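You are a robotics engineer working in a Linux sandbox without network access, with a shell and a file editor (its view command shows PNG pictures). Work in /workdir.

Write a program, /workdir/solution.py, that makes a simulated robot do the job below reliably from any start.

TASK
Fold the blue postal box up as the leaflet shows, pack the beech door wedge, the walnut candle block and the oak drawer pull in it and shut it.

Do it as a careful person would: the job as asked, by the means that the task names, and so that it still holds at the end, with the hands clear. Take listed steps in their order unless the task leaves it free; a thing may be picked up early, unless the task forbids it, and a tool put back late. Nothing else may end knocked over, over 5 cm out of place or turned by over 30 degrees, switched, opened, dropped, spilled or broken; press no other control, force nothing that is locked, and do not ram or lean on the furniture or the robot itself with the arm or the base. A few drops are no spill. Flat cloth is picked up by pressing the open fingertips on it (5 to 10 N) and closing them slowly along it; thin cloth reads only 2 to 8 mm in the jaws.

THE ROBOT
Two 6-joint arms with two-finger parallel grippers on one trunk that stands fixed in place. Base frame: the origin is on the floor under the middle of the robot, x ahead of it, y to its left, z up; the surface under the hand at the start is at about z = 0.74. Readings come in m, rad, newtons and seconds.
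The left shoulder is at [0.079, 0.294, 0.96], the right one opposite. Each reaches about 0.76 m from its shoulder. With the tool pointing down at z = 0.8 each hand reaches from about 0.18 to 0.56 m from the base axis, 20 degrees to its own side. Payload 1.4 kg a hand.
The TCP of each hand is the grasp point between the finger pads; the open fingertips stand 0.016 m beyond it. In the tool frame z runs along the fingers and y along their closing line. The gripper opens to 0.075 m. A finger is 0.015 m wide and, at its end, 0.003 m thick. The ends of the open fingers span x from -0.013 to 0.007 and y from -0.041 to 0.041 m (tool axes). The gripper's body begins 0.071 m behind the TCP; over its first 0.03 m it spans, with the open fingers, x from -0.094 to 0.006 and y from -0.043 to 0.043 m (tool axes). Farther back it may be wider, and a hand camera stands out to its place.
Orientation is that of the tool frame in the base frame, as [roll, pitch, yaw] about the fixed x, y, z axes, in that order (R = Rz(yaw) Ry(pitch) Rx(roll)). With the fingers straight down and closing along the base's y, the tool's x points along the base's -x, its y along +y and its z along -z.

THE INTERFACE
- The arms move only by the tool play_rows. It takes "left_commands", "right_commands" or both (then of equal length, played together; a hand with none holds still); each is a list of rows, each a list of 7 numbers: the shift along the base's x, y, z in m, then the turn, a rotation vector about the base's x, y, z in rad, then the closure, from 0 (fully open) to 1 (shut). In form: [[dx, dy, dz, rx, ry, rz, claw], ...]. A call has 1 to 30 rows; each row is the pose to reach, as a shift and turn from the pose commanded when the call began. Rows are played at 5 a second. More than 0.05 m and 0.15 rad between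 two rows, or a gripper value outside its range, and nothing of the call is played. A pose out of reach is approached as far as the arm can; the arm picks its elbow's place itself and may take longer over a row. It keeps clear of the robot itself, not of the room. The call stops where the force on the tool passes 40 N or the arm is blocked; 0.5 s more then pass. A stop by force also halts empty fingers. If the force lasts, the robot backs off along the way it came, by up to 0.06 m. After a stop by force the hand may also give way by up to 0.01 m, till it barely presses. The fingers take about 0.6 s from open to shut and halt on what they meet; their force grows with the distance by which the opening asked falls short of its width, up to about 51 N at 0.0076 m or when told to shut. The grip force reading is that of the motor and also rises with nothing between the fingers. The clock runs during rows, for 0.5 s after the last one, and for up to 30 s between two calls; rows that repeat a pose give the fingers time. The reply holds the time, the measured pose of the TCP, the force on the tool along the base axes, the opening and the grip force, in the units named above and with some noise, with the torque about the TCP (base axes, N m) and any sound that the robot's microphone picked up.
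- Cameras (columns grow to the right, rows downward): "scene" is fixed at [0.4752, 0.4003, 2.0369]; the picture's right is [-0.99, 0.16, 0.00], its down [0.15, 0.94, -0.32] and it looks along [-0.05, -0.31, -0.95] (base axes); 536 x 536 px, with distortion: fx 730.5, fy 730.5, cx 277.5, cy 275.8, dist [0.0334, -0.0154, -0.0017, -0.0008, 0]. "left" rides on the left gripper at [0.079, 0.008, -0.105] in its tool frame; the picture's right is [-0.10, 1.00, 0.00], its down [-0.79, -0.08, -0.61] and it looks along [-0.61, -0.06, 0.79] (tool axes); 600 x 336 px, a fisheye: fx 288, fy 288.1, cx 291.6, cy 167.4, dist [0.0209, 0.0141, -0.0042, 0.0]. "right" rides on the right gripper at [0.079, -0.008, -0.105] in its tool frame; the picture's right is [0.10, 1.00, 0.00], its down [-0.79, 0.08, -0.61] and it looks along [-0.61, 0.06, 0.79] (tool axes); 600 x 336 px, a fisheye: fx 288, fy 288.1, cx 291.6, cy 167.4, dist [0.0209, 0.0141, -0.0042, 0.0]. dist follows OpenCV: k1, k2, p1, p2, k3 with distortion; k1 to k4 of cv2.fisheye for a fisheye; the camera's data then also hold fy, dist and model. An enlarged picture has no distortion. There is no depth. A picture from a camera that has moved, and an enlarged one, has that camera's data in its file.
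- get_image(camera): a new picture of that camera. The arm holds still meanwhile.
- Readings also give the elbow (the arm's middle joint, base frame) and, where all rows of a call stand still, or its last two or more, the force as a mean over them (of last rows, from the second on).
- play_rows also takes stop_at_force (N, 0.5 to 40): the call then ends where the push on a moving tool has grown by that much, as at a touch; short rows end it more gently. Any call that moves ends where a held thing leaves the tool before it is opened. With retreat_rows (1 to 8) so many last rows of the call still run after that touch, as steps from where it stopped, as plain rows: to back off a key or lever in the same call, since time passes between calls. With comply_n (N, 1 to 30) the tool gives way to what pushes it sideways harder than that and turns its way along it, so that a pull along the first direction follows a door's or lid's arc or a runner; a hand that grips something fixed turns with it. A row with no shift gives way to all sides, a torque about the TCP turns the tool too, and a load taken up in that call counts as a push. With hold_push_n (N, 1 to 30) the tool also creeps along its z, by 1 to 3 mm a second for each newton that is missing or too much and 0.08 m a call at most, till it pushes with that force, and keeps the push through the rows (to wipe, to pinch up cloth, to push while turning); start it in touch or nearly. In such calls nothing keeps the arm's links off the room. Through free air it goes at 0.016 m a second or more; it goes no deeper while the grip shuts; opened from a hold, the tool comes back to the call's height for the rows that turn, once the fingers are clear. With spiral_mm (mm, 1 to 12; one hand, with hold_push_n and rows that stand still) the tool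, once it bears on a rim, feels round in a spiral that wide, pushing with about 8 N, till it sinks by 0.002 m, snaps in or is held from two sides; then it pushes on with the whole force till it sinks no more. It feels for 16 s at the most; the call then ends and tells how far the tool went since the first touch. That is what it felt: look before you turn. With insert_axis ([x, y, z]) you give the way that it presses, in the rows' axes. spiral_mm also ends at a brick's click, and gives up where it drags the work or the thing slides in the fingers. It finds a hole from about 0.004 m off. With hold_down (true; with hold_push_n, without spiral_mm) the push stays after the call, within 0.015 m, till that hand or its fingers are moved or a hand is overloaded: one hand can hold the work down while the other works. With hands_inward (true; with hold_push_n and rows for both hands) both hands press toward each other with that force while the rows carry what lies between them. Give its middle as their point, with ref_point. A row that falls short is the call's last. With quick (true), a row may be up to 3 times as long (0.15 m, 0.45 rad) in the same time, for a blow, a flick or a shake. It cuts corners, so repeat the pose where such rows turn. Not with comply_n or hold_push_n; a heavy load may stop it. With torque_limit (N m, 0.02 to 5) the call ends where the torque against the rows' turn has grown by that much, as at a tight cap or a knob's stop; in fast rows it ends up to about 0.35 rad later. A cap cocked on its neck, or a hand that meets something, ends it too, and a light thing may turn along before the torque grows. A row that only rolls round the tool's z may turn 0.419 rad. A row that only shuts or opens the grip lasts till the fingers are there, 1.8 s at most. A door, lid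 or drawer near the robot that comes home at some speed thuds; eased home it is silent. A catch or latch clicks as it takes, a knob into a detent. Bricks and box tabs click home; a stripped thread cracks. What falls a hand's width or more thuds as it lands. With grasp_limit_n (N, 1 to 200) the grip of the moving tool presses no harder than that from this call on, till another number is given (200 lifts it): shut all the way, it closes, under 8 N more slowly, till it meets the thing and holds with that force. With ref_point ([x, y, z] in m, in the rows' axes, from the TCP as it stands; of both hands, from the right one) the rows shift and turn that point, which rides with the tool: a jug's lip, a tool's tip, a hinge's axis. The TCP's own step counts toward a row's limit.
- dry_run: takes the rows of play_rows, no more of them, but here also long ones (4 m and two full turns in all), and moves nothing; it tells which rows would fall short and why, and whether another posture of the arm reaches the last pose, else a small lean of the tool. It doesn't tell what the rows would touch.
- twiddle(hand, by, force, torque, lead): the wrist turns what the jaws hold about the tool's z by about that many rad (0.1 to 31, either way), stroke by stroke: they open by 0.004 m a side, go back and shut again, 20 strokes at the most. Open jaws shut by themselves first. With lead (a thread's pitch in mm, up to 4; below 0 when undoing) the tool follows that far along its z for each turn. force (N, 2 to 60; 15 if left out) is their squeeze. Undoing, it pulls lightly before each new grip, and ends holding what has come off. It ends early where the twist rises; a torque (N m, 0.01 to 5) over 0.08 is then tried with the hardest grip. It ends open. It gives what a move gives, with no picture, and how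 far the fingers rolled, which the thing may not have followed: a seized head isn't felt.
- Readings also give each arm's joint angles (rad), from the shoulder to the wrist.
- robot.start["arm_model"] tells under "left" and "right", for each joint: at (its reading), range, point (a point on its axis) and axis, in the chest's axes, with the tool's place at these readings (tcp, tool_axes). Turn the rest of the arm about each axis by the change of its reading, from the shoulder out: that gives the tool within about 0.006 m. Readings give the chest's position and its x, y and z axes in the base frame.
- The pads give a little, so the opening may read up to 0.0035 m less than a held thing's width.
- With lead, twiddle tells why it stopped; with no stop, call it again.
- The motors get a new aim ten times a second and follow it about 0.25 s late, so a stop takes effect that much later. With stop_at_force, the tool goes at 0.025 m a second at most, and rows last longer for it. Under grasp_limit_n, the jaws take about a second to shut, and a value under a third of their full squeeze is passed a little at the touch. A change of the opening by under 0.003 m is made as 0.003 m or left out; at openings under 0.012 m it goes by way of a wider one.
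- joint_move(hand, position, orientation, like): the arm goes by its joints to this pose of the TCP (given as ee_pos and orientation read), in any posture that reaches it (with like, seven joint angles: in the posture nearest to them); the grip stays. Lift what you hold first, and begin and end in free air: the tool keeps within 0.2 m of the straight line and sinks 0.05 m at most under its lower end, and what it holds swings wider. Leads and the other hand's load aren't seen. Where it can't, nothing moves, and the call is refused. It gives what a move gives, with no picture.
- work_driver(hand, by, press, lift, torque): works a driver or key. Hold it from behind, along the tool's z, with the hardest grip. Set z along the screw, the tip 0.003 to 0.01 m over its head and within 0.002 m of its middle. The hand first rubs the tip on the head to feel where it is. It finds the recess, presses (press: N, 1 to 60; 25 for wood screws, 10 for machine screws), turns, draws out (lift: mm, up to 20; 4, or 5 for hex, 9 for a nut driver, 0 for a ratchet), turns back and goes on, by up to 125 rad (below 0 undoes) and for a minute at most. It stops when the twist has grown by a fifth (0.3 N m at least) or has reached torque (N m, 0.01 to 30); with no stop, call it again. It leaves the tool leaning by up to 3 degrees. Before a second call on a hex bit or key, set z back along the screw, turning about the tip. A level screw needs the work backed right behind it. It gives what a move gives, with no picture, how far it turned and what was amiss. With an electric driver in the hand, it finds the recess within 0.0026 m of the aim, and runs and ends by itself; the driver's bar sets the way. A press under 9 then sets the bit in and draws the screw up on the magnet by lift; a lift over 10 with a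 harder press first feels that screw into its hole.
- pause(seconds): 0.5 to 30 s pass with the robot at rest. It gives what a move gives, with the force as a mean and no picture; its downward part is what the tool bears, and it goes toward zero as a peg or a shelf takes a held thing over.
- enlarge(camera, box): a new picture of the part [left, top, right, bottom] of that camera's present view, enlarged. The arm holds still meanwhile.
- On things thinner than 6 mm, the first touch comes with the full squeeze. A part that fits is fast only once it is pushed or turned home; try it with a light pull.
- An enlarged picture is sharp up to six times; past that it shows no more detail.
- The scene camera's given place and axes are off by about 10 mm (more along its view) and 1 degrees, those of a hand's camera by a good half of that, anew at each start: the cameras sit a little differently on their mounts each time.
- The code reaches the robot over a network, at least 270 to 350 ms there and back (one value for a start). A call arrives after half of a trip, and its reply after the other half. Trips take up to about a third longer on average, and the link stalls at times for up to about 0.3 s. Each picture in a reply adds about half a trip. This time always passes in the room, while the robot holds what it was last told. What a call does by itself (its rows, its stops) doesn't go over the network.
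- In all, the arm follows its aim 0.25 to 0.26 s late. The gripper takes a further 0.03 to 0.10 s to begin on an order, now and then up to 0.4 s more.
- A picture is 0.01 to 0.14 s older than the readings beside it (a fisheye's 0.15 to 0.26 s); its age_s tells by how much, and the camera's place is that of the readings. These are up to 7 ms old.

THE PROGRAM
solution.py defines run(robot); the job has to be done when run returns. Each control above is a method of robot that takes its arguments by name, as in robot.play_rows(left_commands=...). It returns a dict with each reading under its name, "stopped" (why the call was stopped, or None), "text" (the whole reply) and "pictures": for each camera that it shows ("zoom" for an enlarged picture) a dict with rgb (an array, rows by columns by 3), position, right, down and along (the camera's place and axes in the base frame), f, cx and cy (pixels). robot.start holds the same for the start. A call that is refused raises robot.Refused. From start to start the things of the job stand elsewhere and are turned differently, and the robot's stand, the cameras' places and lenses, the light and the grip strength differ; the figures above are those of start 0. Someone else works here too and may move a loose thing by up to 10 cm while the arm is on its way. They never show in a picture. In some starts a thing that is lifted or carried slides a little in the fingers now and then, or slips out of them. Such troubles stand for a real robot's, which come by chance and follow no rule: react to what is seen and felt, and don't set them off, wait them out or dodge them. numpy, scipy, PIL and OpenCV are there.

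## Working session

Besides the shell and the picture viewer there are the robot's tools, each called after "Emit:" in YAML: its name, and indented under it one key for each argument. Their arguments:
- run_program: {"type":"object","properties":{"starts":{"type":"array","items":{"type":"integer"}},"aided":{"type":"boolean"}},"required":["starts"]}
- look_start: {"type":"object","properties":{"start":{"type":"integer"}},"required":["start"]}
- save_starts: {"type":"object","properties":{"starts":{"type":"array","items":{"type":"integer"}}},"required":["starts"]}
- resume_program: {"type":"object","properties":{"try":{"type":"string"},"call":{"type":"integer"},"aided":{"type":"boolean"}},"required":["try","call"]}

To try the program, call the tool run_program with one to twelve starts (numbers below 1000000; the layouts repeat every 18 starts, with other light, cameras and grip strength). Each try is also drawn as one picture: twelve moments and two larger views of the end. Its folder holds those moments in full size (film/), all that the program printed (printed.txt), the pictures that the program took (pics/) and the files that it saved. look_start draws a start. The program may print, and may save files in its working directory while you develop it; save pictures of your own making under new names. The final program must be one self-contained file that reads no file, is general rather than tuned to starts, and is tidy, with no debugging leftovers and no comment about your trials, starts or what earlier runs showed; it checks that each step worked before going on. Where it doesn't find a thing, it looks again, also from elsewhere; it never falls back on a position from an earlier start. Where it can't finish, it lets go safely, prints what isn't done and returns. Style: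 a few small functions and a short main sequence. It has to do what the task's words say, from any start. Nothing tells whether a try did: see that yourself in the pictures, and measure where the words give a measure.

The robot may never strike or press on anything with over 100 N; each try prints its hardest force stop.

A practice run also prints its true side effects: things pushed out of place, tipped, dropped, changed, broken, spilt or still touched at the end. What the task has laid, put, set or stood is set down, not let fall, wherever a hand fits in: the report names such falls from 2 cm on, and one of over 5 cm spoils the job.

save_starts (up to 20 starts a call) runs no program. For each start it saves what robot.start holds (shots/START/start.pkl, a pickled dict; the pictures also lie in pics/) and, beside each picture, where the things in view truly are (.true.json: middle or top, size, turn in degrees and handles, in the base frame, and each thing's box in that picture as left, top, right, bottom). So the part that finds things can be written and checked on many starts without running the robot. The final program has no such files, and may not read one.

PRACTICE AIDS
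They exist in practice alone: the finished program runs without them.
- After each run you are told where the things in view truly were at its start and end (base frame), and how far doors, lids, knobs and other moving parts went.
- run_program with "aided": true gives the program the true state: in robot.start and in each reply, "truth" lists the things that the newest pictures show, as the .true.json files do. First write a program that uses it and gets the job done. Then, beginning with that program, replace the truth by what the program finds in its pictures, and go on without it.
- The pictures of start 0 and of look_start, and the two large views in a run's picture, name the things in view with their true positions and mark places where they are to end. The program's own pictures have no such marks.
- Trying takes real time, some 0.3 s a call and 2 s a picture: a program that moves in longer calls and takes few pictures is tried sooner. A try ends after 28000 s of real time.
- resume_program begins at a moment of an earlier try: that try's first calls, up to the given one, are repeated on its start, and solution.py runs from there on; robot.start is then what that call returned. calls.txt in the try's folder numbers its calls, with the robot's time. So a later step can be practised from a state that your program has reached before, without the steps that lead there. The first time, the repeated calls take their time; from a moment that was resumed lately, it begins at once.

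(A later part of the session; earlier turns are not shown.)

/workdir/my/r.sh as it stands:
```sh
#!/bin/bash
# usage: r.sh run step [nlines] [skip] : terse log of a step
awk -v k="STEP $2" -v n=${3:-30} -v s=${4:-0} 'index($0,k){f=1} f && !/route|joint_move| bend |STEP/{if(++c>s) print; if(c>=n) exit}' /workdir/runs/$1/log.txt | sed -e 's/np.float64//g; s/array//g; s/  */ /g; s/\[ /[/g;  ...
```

```bash
cd /workdir; sed -i 's/ s\/ \[fb\]E\[+-\]=\[0-9?\]\*\/\/g;//' my/r.sh; my/r.sh 062_start2 4 38 20 130; echo; my/r.sh 062_start9 4 11 2 130;  echo; my/r.sh 062_start4 4 16 2 130; cat /tmp/m3.txt | grep -c . ; grep -E "FAILED|!" /tmp/m3.txt | cut -c1-250
```

```text
[253] at [-3 -70 74] off [-3 4 3] F [6 -7 1] w45 front=80 rim=54 inner=24
[254] at [-2 -67 54] off [-2 5 -3] F [-2 0 6] w50 front=81 rim=62 inner=40 side+=84 fE+=94 side-=84 fE-=89
[255] at [-2 -66 43] off [-2 9 -2] F [0 2 6] w51 front=82 rim=72 inner=43 side+=89 fE+=92 side-=88
[256] at [-2 -69 38] off [-2 6 4] F [1 2 7] w29 front=88 rim=87 fE+=90 side-=89 fE-=90
[258] at [-3 -74 37] off [-3 4 10] F [-3 3 10] w14 front=90 rim=91 inner=69 fE+=91 side-=90 fE-=91
[259] at [-2 -74 35] off [-2 4 24] F [4 -1 23] w14 rim=90 inner=70 side-=89
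[260] at [-2 -74 35] off [-2 4 24] F [3 -1 18] w14 rim=91 fE+=90 fE-=90
[261] at [-5 -72 13] off [-5 6 2] F [-1 1 6] w18 front=89 rim=80 inner=86
[262] at [-2 -79 93] off [-2 2 0] F [2 0 -4] w70 front=52 rim=50 inner=44 side+=81 fE+=89 fE-=89 box=(433, -1, -173)
[264] look 0.56 1.8s moved 2 err -0.4 1.0 -0.1 fE+:+3 fE-:+6 | 
[267] look 0.57 0.1s moved 1 err -0.3 0.1 -0.0 fE+:+3 fE-:+6 | side-=82
[267] PRINT the inner wall's tabs don't click home
[273] look 0.82 0.1s moved 1 err -1.1 -0.3 -0.1 | 
[273] plan ['front'] 0.008 left p[0. -90. 112.] cam -0 lean 0 to -180
[276] look 0.47 0.1s moved 1 err -0.0 -0.7 -0.0 fE+:+4 fE-:+7 | 
[278] at [0 -56 51] off [0 7 3] F [-8 1 -2] w46 front=91 rim=45 back=1 side+=82 fE+=96 fE-=95 box=(433, -1, -173.0, 1)
[279] at [-2 -64 38] off [-2 1 5] F [0 0 9] w41 rim=38 inner=70 back=0 fE+=94 side-=83 box=(433, -1, -173)
[280] TEXT ['stopped in row 4 (left hand): the held thing left the tool; the commanded pose is now the measured one']

[275] at [-1 -91 93] off [-1 3 2] F [3 -12 0] w45 front=83 rim=34 inner=5 back=1 fE+=88 fE-=88 box=(424, -150, -170.0, 1)
[276] at [2 -76 79] off [2 8 -4] F [2 -12 2] w51 front=92 rim=44 inner=8 back=0 fE+=99 fE-=100 box=(424, -150, -170)
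[277] at [0 -73 69] off [0 4 4] F [3 -8 7] w51 rim=42 inner=28 fE+=98 fE-=99
[278] at [0 -73 58] off [0 3 5] F [-1 -1 10] w51 front=91 rim=38 inner=53 side+=81 fE+=97 fE-=97
[279] at [0 -74 52] off [0 2 10] F [0 1 11] w51 rim=31 inner=71 fE+=95 fE-=95
[280] at [1 -74 50] off [1 2 12] F [1 -1 11] w51 rim=32 inner=75 side+=82 fE+=94 side-=82 fE-=94
[281] at [0 -73 45] off [0 2 10] F [1 -2 10] w51 rim=33 inner=82 fE+=93
[282] at [-1 -68 42] off [-1 4 19] F [5 -12 10] w30 rim=31 inner=94 side+=83 fE+=92 side-=83 fE-=92
[283] at [-1 -71 40] off [-1 4 25] F [3 2 15] w26 rim=32 inner=101 side+=84 side-=84

[250] at [2 -102 92] off [2 3 2] F [6 -7 1] w45 front=86 rim=9 inner=6 fE+=88
[251] at [1 -81 84] off [1 12 -2] F [6 -8 2] w50 front=94 rim=18 inner=13 fE+=107 fE-=114
[252] at [1 -72 70] off [1 10 0] F [4 -5 5] w51 front=93 rim=42 side+=78 fE+=105 side-=80 fE-=110
[253] at [0 -71 58] off [0 8 4] F [-1 0 10] w51 front=92 rim=59 inner=15 side+=82 fE+=106 side-=82 fE-=107
[254] at [0 -71 53] off [0 9 11] F [0 0 14] w51 rim=55 inner=28
[255] at [0 -71 50] off [0 11 16] F [2 1 15] w51 rim=52 inner=37 side+=83 side-=83 fE-=106
[256] at [1 -71 47] off [1 12 18] F [0 0 16] w51 inner=40
[257] at [0 -71 47] off [0 12 21] F [0 1 17] w51 inner=42 side+=84 side-=84
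[258] at [0 -71 45] off [0 12 22] F [1 0 17] w51 inner=44 fE+=105
[259] at [0 -71 45] off [0 11 21] F [0 0 16] w51 front=91 inner=46 side+=85 side-=85 fE-=105
[260] at [0 -72 44] off [0 11 20] F [2 0 17] w51 inner=48
[261] at [2 -79 91] off [2 3 -1] F [-1 1 -4] w70 front=52 rim=37 inner=25 fE+=83 fE-=89
[264] look 0.15 2.6s moved 2 err 1.2 -1.6 -0.2 front:+3 | 
[267] look 0.46 0.1s moved 1 err 1.6 -2.2 -0.2 front:+3 | side+=82 side-=82
69
11:3 | 20 13 | 15 10 -2 S(44,-6,150) 16 2 S(44,-6,161) 16 -1000 S(36,-15,-175) 10 | 15 | 14 | 3 S(44,-6,161) 12 7 4 S(48,-3,161) 14 | -1 S(50,0,174) 16 | o-86 D21 o7 | b-128 D-7 !the beech piece is o b-128 D-9 !the beech piece is o b-128 D-8 !the bee
6:4 | 19 -1 S(42,3,153) 16 | 13 11 18 11 7 -11 S(40,3,145) 12 -13 S(38,3,144) 11 | 12 | 5 S(40,3,155) 13 | 17 3 S(42,6,166) 14 11 | -1000 S(36,-3,168) -6 !the hands have no ro -11 !the hands have no ro -12 S(36,-3,168) -11 !the hands have no ro -11 S
```

```bash
cd /workdir; ls; wc -l src/*; cat b.sh; ls runs | tail -30
```

```text
b.sh
build.sh
my
pics
runs
shots
solution.py
src
src_old
src_old2
start0
   105 src/a_base.py
   149 src/b_arm.py
    60 src/c_cam.py
   108 src/d_box.py
   157 src/dev.py
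   310 src/e_see.py
   161 src/f_move.py
    61 src/g_shape.py
   172 src/h_plan.py
   214 src/i_bench.py
   104 src/j_setup.py
   359 src/k_fold.py
   207 src/l_pack.py
   134 src/m_lid.py
    39 src/n_main.py
  2340 total
#!/bin/bash
# usage: b.sh 'python statement(s) for main(robot)' [extra file]
cd /workdir; cat src/[a-z]_*.py src/dev.py $2 > solution.py; printf 'def main(robot):\n    %s\n' "$1" >> solution.py
python3 -c "
import runpy; runpy.run_path('solution.py')" && python3 -m pyflakes solution.py 2>/dev/null | grep -v "redefinition\|imported but" | head
059_start4
059_start5
059_start7
059_start8
059_start9
060_start4
061_start1
061_start10
061_start12
061_start13
061_start2
061_start3
061_start4
061_start5
061_start6
061_start7
061_start8
061_start9
062_start1
062_start11
062_start12
062_start14
062_start17
062_start2
062_start3
062_start4
062_start5
062_start7
062_start8
062_start9
```

```bash
cd /workdir; cat src/k_fold.py
```

```text
# ---------------------------------------------------------------- side walls, wings and flap

# For each kind of panel: how far it is bent (degrees), for how long (s), and at what angle it must rest at least.
FOLDS = {"side": (150, 12, 77), "ear": (158, 4, 77), "wing": (165, 5, 92), "flap": (100, 0.5, 42)}


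def kind(name):
    return name.strip("+-").split()[-1]


def sprung(angle):
    """Where a crease comes to rest that was bent so far."""
    return 0.57 * (angle - rad(12))


def fold_each(bench, names, task_of, fold):
    """Folds panels till they stay up, always the one within the best reach first."""
    for _ in range(3 * len(names)):
        names = [name for name in names if bench.box.angles[name] < rad(FOLDS[kind(name)][2])]
        if not names:
            return
        tasks = [task_of(bench.box, name) for name in names]
        fold(bench, bench.plan(max(tasks, key=lambda task: bench.plan_at(bench.box.T, task).room)))
    raise Failed("a panel doesn't stay up")


class Nip:
    """The jaws stand across a crease: the inner finger pins the card, the outer one takes the panel up and over."""

    def __init__(self, name, yaw, pitch, along):
        self.name, self.yaw, self.pitch, self.along = name, yaw, pitch, along

    def stroke(self, box, back, rolls, widths, press=0, lift=0, inward=0, height=0, squeeze=0, speed=0.05):
        """The inner finger stands so far back from the crease, and the hand rolls about its tip."""
        rolls, widths, press, lift, inward, height = np.broadcast_arrays(*map(np.atleast_1d, (rolls, widths, press, lift, inward, height)))
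        none = np.zeros(len(rolls))
        R = leaning(self.yaw + none, np.pi + none, rolls) @ about(1, self.pitch)
        points = np.c_[none - back, none + self.along, CARD / 2 + height + corner_drop(R) + 0.002 * np.sin(rolls).clip(0)]
        pushes = np.c_[-inward, none, lift - press, none, -(press + lift) * widths / 2 * np.cos(rolls), none]
        return stroke(box.crease(self.name), R, points, widths, pushes, speed, -X)._replace(widths=widths - squeeze)


def nip_task(box, name):
    middle, aside = (0.225 * box.crease(name)[1, 1], 0.02) if kind(name) == "wing" else (0, 0.04)
    nips = [Nip(name, yaw, pitch, middle + along) for along in (0, aside, -aside) for yaw in (np.pi / 2, -np.pi / 2)
            for pitch in rad([0, 15, -15] if kind(name) == "side" else [0, 15, -15, 30, -30])]
    return Task([Work([n.stroke(box, 0.025, 0, JAW, height=0.055), n.stroke(box, 0.025, rad([0, 30, 15]), [0.07, 0.06, 0.02], 28, 4, 4)],
                      None, None, n.pitch ** 2 / 25, n) for n in nips], [name])


def nip_over(bench, arm, nip, back, roll):
    """Shuts the jaws on a raised panel till it is bent as far as its kind needs, and keeps it so."""
    bend, dwell, _ = FOLDS[kind(nip.name)]
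    bend = rad(bend)
    last = max(back * np.cos(roll) + depth(nip.name) * np.cos(bend - roll) + 0.0015, back * np.sin(bend) / np.sin(bend - roll))
    widths = np.linspace(arm.width, min(last, arm.width), 5)[1:]
    rolls = np.interp(widths, [back, back + 0.02], [roll, roll if roll > 0.5 else roll / 2])
    bench.do(arm, nip.stroke(bench.box, back, rolls, widths, 25, inward=3, speed=0.02), grasp_limit_n=15)
    bench.hands.wait(dwell)
    bench.box.angles[nip.name] = sprung(bend)


def nip_once(bench, arm, nip):
    """Bends a panel a stage further: first by friction at its edge, then from below."""
    box, r, rest = bench.box, depth(nip.name), bench.box.angles[nip.name]
    flat, tilt = rest < rad(4), rad(-2.5)
    back = min(JAW - r * np.cos(rest) - 0.005, r + 0.004)
    log("NIP", nip.name, round(np.degrees(rest)), 12, 2, "toward %.2f" % ((box.T @ box.crease(nip.name))[:2, 0] @ unit((arm.tip()[:3, 3] - arm.foot)[:2])), "far %.2f" % np.linalg.norm((arm.tip()[:3, 3] - arm.foot)[:2]), "pitch %.0f" % np.degrees(nip.pitch))
    edge, roll = back + r * np.cos(rest), np.arctan2(0.013, back)
    bench.expect(nip.name, 2 * rest + rad(8), rest - rad(6), rad(112))
    bench.do(arm, chain(nip.stroke(box, back, tilt, JAW, height=[0.012, 0.005]),
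                        nip.stroke(box, back, tilt, [JAW, edge, edge, edge], [3, 6, 14, 21], [-1, -3, -3, -3]),
                        nip.stroke(box, back, tilt, edge, 25, -3 * flat, np.linspace(0, 2, 4), squeeze=0.008)),
             grasp_limit_n=12 if flat else 10)
    if rest < rad(45):
        back = np.clip(arm.width + 0.001 - r * np.cos(rest), back - 0.008, back)
        rolls = np.linspace(0, 5.8 * r if flat else rad(30), 4)
        widths = back * np.cos(rolls) + r * np.cos(np.arcsin(np.minimum(np.sin(rest) + back / r * np.sin(rolls), 0.8)))
        bench.do(arm, nip.stroke(box, back, rolls, widths, 28, [2, 5, 4, 4], 2, squeeze=0.011, speed=0.03))
        roll = rolls[-1]
    if rest > rad(32):
        nip_over(bench, arm, nip, back, roll)
    widths = np.minimum(arm.width + np.array([0.005, 0.03, JAW, JAW]), JAW)
    bench.do(arm, chain(nip.stroke(box, back, roll * np.array([1, 1, 0.5, 0]), widths, [24, 15, 10, 2]),
                        nip.stroke(box, back, 0, JAW, height=[0.004, 0.025])))
    bench.look(arm)


def nip_up(bench, plan):
    """Raises a panel with one hand, till it stays up."""
    arm, nip = plan.arm, plan.work.how
    bench.begin(plan)
    rests = [-1, -1, bench.box.angles[nip.name]]
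    while rests[-3] + rad(3) < rests[-1] < rad(FOLDS[kind(nip.name)][2]):
        nip_once(bench, arm, nip)
        rests.append(bench.box.angles[nip.name])
    bench.hands.line(arm, [raised(arm.tip(arm.goal), 0.035)], grasp_limit_n=200)
    if rests[-1] < rad(FOLDS[kind(nip.name)][2]):
        raise Failed("a panel doesn't come up")


# ---------------------------------------------------------------- the ears

class Ear:
    """The jaws stand astride an ear and turn with it about its crease, from the angle first to the angle last."""

    def __init__(self, name, flip, lean, first, last):
        self.name, self.flip, self.lean, self.first, self.last = name, flip, lean, first, last
        self.cost = 0.012 * (last < rad(140)) + 0.01 * (rad(FOLDS["ear"][0]) - last) + 0.005 * np.linalg.norm(lean) + 0.008 * first

    def stroke(self, box, angles, width, height=0.032, slack=0):
        """With slack, the jaws allow for the side wall's leaning out."""
        side = "side" + self.name[-1]
        frame = box.folded({side: np.pi / 2}).crease(self.name)
        out = arc(1, angles) @ frame[:3, :3].T
        yaw = azimuth(arc(self.flip, np.maximum(angles, self.first)) @ frame[:3, :3].T)
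        width = width + 0.03 * np.sin(self.first - np.array(angles)).clip(0)
        points = frame[:3, 3] * [1, 1, 0] + (0.039 + 0.005 * self.flip) * out + np.multiply.outer(height + 0 * yaw, Z)
        points += np.multiply.outer(slack * 0.045 * np.cos(box.angles[side]), PANELS[side][2])
        return Stroke(pose(upright(yaw) @ about(1, -(heading(yaw) @ self.lean)), points), width + 0 * yaw, wrench(0 * points), 0.07)

    def entering(self, box, above):
        return self.stroke(box, [box.angles[self.name]] * 2, 0.044, np.array([above, 0.032]), np.array([1, 0.7]))


def ear_task(box, name):
    side, end = 1 if name[-1] == "+" else -1, 1 if name[0] == "b" else -1
    holds = presses([[u, v, CARD] for u, v in ((-0.03 * side, -0.04 * end), (0, -0.11 * end), (0.05, -0.17), (-0.05, -0.17),
                                               (0.06, 0.18), (-0.06, 0.18), (0.06, 0.27), (-0.06, 0.27))])
    start, until = box.angles[name], rad(FOLDS["ear"][0])
    ears = [Ear(name, flip, lean, first, last) for last in (until, rad(144), rad(110)) if last > min(1.75 * start + 0.3, until - 0.01)
            for first in (0, rad(45)) for flip in (1, -1) for lean in (0 * X, 0.3 * X, -0.3 * X, 0.3 * Y, -0.3 * Y)
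            if last < until or lean[1] * end <= 0]      # leant over the crease, a finger would push the side wall out
    return Task([Work([ear.entering(box, 0.075), ear.stroke(box, np.linspace(start, ear.last, 7), 0.004),
                       ear.stroke(box, sprung(ear.last), 0.02, 0.075)], holds, -10 * Z, ear.cost, ear) for ear in ears],
                [name], [{name: angle} for angle in rad([45, 90, 135])])


def fold_ear(bench, plan):
    arm, ear = plan.arm, plan.work.how
    bench.begin(plan)
    box, start, rest = bench.box, bench.box.angles[ear.name], sprung(ear.last)
    bench.do(arm, ear.entering(box, 0.05))
    bench.expect(ear.name, rest, start - rad(6), rad(112))
    bench.hands.grip(arm, ear.stroke(box, start, 0.0035).widths[0])
    bench.do(arm, ear.stroke(box, np.linspace(start, ear.last, 12), 0.0035))
    bench.hands.wait(FOLDS["ear"][1])
    bench.do(arm, chain(ear.stroke(box, np.linspace(ear.last, rest, 6), np.linspace(0.0035, 0.016, 6)), ear.stroke(box, rest, 0.02, 0.075)))
    bench.end(plan)


# ---------------------------------------------------------------- raising the front wall

def behind_edge(front, bend, sink):
    """Where a fingertip stands behind the front wall's panels, so far under their far edge, in the frame of that wall's crease.

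    The inner wall is turned by bend from the front wall."""
    slope = front + bend
    edge = arc(0.0508, front) + arc(0.0069, front + bend / 2) + arc(0.0491, slope) + arc(CARD / 2, slope - np.pi / 2)
    return edge - arc(sink, np.maximum(slope, np.pi / 2))


def bend_of(box):
    return box.angles["rim"] + box.angles["inner"]


def expect_front(bench, likely, most):
    """Tells the next look where the front wall may rest; its top may have been bent, too."""
    bench.box.angles["front"] = likely
    bench.guesses = [{"front": front, "rim": bend} for front in np.arange(0, most, rad(2.2)) for bend in rad(np.arange(0, 41, 4))]


class Pad:
    """The pad of the outer finger at the far edge of the front wall's panels, in the frame of that wall's crease."""
    r, lift, press, until = 0.1068, 2.6, 11, rad(70)

    def __init__(self, R, along):
        self.R, self.along = R, along * Y

    def stroke(self, box, points, pushes=(0, 0, 0), speed=0.06):
        return stroke(box.crease("front"), self.R, points + self.along + corner_drop(self.R) * Z, 0.04, pushes, speed, X)

    def beside(self, *heights):
        return (self.r + 0.007) * X + np.outer(np.array(heights) - CARD / 2, Z)

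    def lifting(self, box):
        """Lands beside the flat panels, presses on their edge and takes it up by friction."""
        up = rad([2, 10, 25, 45])
        pushes = arc(-self.press * np.array([1, 1, 0.7, 0.4]), 0.9 * up) + arc(self.lift * np.array([0.3, 0.8, 1, 1]), 0.9 * up + np.pi / 2)
        return [self.stroke(box, self.beside(0.015, 0.004, 0, 0), np.outer([0, 0, -3, -4], Z), 0.05),
                self.stroke(box, self.beside(0, 0, 0) - 0.007 * X, [[-4, 0, -3], [-8, 0, -3], [-self.press, 0, -2]], 0.02),
                self.stroke(box, arc(self.r - 0.003, up) - CARD / 2 * Z, pushes, 0.04), self.stroke(box, self.beside(0.04))]

    def entering(self, box):
        """Gets under the raised edge."""
        return [self.stroke(box, self.beside(0.03, 0.003, 0.001), speed=0.06),
                self.stroke(box, self.beside(0.001, 0.001) - 0.007 * X, np.outer([-2, -self.lift - 1], X), 0.03)]

    def behind(self, box, fronts):
        """Where the pad's end is with the wall pushed to these angles, and its top giving way a little."""
        return behind_edge(fronts, bend_of(box) + rad(16), np.interp(fronts, rad([0, 30]), [0.007, 0.011]))

    def bending(self, box, fronts, offset=0):
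        chords = fronts + bend_of(box) / 2 + rad(8)
        inward, onward = np.interp(chords, rad([10, 30, 55, 75]), [1.3, 1, 0.4, 0]), np.interp(chords, rad([35, 80]), [1.1, 0.7])
        return self.stroke(box, self.behind(box, fronts) + offset, self.lift * (arc(-inward, chords) + arc(onward, chords + np.pi / 2)))

    def leaving(self, box):
        back = self.behind(box, np.linspace(self.until - rad(10), rad(17), 5))
        return self.stroke(box, np.vstack([back, back[-1] * X + (self.r + 0.025) * Z]), speed=0.08)


def front_task(box):
    frame, works = box.crease("front"), []
    for along in (0, 0.018, -0.018):
        holds = presses(apply(frame, [[-back, along + aside, CARD / 2] for back in (0.085, 0.11) for aside in (0, 0.018, -0.018)]))
        for yaw in (np.pi / 2, -np.pi / 2):
            for pitch in rad([0, 15, -15, 30, -30]):
                pad = Pad(leaning(yaw, 0, rad(5)) @ about(1, pitch), along)
                strokes = [pad.stroke(box, pad.beside(0.05)), pad.lifting(box)[2], pad.bending(box, rad([50, 70])), pad.leaving(box)]
                works.append(Work(strokes, holds, 0.6 * pad.press * frame[:3, 0] - 20 * Z, abs(pitch) / 140, pad))
    return Task(works, family("front"), [{"front": angle} for angle in rad([45, 60, 80])])


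def break_front(bench, arm, pad):
    """Breaks the front wall's crease, so that a fingertip fits under the far edge."""
    for _ in range(5):
        if bench.box.angles["front"] + bend_of(bench.box) / 2 > rad(7):
            return
        expect_front(bench, rad(10), rad(24))
        for s in pad.lifting(bench.box):
            bench.do(arm, s, hold=20)
        bench.look(arm)
    raise Failed("the front wall doesn't come up")


def raise_front(bench):
    """Bends the front wall up till it stays well off the table."""
    if bench.box.angles["front"] > rad(25):
        return
    plan = bench.plan(front_task(bench.box))
    arm, pad = plan.arm, plan.work.how
    bench.begin(plan)
    break_front(bench, arm, pad)
    box, offset = bench.box, np.zeros(3)
    fronts = np.linspace(box.angles["front"] - rad(6), pad.until, 5)
    expect_front(bench, sprung(pad.until), rad(46))
    for s in pad.entering(box):
        bench.do(arm, s, hold=HOLD)
    for step in np.c_[fronts[:-1], fronts[1:]]:
        bench.do(arm, pad.bending(box, step, offset), hold=HOLD)
        offset += 0.5 * (pad.behind(box, step)[1] - bench.place(arm, "front", 1)) * [1, 0, 1]
    bench.do(arm, pad.leaving(bench.box), hold=10)
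    bench.end(plan)
    if bench.box.angles["front"] < rad(25):
        raise Failed("the front wall doesn't stay up")


# ---------------------------------------------------------------- rolling the inner wall over the ears

ROLLED = {name: rad(angle) for name, angle in (("front", 90), ("rim", 77), ("inner", 102), ("side+", 88), ("side-", 88),
                                               ("front ear+", 90), ("front ear-", 90))}


class Roller:
    """The inner finger raises the front wall and rolls its top over the ears, while the outer one backs the wall."""

    def __init__(self, R, anew):
        self.R, self.lean = R, rad(26) * anew       # anew: the top is bent over from an earlier try

    def stroke(self, box, points, widths, pushes=(0, 0, 0), speed=0.06, side=0 * X, lean=0.0):
        return stroke(box.crease("front"), about(1, lean) @ self.R, np.array(points) + corner_drop(self.R) * Z, widths, pushes, speed, side)

    def on_top(self, bends, front=np.pi / 2):
        """Where the inner finger is with the inner wall turned so far from the front wall."""
        return behind_edge(front, bends, 0.018) + np.outer(np.interp(bends, rad([60, 120]), [0.003, 0]), X)

    def raising(self, box):
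        """Comes down behind the wall and pushes it upright; over a bent top, the inner finger has to be lifted after that."""
        angles = np.linspace(box.angles["front"], np.pi / 2, 4)
        if self.lean:
            x = arc(0.0508, angles)[:, 0]
            points = np.c_[np.r_[x[0] + [0.016, 0.016], x[1:] + 0.002, 0.002, 0.002], np.zeros(7), [0.11] + [0.036] * 6]
            return self.stroke(box, points, [JAW] * 6 + [0.046], np.outer([0, 0, 2, 3, 4, 4, 4], -X), side=X, lean=self.lean * (np.arange(7) > 4))
        points = self.on_top(bend_of(box) + 0 * angles, angles)
        start = [[0.017, 0, 0.04], [0.017, 0, 0.002]] + np.maximum(arc(0.054, angles[0]) - points[0], 0) * X
        return self.stroke(box, np.vstack([points[0] + start, points]), 0.045, np.vstack([0 * X, 0 * X, arc(1.5, angles + np.pi / 2)]), side=-X)

    def rolling(self, box, bend, height, offset=0):
        """From the given height of the inner finger on; the outer one closes in only once it is below the wall's top."""
        lean = np.clip((height - 0.036) / 0.04, 0, self.lean)
        low = height - 0.04 * lean < 0.043
        bend = min(bend, rad(160 if low else 120))
        point = self.on_top(bend)
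        push = arc(-np.interp(bend, rad([30, 70]), [7, 5]), bend) - np.interp(bend, rad([0, 50]), [3, 0]) * Z
        width = (0.002 - point[0, 0]) / np.cos(lean) if low else 0.05
        return self.stroke(box, point + offset, width, np.minimum(push, [0, 0, 9]), side=-X, lean=lean), point[0]

    def pinching(self, box):
        """Slides down the doubled wall and lets go slowly, so that the tabs drop into the mouths of their slots."""
        high, low = [-0.0035, 0, 0.024], [-0.0035, 0, 0.008]
        return [self.stroke(box, [high] * 2, 0.004), self.stroke(box, [high, low, low], 0.008, -8 * Z, 0.03),
                self.stroke(box, [low] * 2, 0.0115, -2 * Z), self.stroke(box, [low] * 2, 0.015)]

    def leaving(self, box):
        return self.stroke(box, np.outer([0.01, 0.015, 0.02, 0.09], Z), [0.03, 0.05, 0.07, 0.07], speed=0.08)

    def pressing(self, box, along, force):
        top = np.array([-0.006, along, 0.054])
        return self.stroke(box, top + np.outer([0.012, 0, 0, 0, 0, 0.012], Z), 0.003, np.outer([0, 2, force, force, 0, 0], -Z))


def roll_task(box):
    holds = presses([[u, v, CARD] for v in (0.05, 0.11, 0.18, 0.26) for u in (0, 0.02, -0.02)])
    rollers = [Roller(upright(yaw) @ about(1, pitch), bend_of(box) > rad(60)) for yaw in (np.pi / 2, -np.pi / 2) for pitch in rad([0, 15, -15, 30, -30])]
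    return Task([Work([roller.raising(box), *(roller.rolling(box, bend, 0.04)[0] for bend in rad([90, 160])), roller.leaving(box)],
                      holds, np.array([0, -4.2, -HOLD]), abs(roller.R[2, 0]) / 140, roller) for roller in rollers],
                family("front"), [{"front": a, "rim": b, "inner": b} for a, b in rad([[45, 0], [90, 0], [90, 25], [90, 50]])])


def roll_over(bench, arm, roller):
    """Turns the inner wall down over the ears and pinches it upright."""
    box, bends = bench.box, rad(np.arange(181))
    offset, bend, place = np.zeros(3), bend_of(box), roller.on_top(bend_of(box))[0]
    bench.do(arm, roller.raising(box), hold=HOLD)
    for _ in range(10):
        s, goal = roller.rolling(box, bend + rad(25), place[2], offset)
        bench.do(arm, s, hold=HOLD)
        place = bench.place(arm, "front", -1) * [1, 0, 1]
        offset = np.clip(offset + 0.5 * (goal - place), -0.018, 0.01)
        bend = bends[np.linalg.norm(roller.on_top(bends) - place, axis=1).argmin()]
        log("   bend", np.degrees(bend), "offset", offset * 1e3)
        if bend > rad(132):
            bench.hands.grip(arm, 0.004)
            for s in roller.pinching(box):
                bench.do(arm, s, hold=10)
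            break
    bench.do(arm, roller.leaving(box), hold=10)
    bench.box = box.folded({name: ROLLED[name] for name in ("front", "rim", "inner")})
    bench.guesses = [ROLLED] + [{"front": f, "rim": b, "inner": b} for f in rad(np.arange(36, 76, 3)) for b in rad(np.arange(0, 58, 3))]
    bench.look(arm)


def roll_front(bench):
    """Rolls the front wall's top over the ears, and presses on it till both tabs have clicked home."""
    plan = bench.plan(roll_task(bench.box))
    arm, roller = plan.arm, plan.work.how
    bench.begin(plan)
    if bench.box.angles["front"] < rad(80):
        roll_over(bench, arm, roller)
        bench.hands.clicks *= bench.box.angles["front"] > rad(80)
    for along, force in ((0, 16), (0.045, 24), (-0.045, 24), (0, 30)):
        if bench.hands.clicks < 2 and bench.box.angles["front"] > rad(80):
            bench.do(arm, roller.pressing(bench.box, along, force), hold=10)
    bench.end(plan)
    if bench.hands.clicks < 2 or bench.box.angles["front"] < rad(80):
        raise Failed("the inner wall's tabs don't click home")
```

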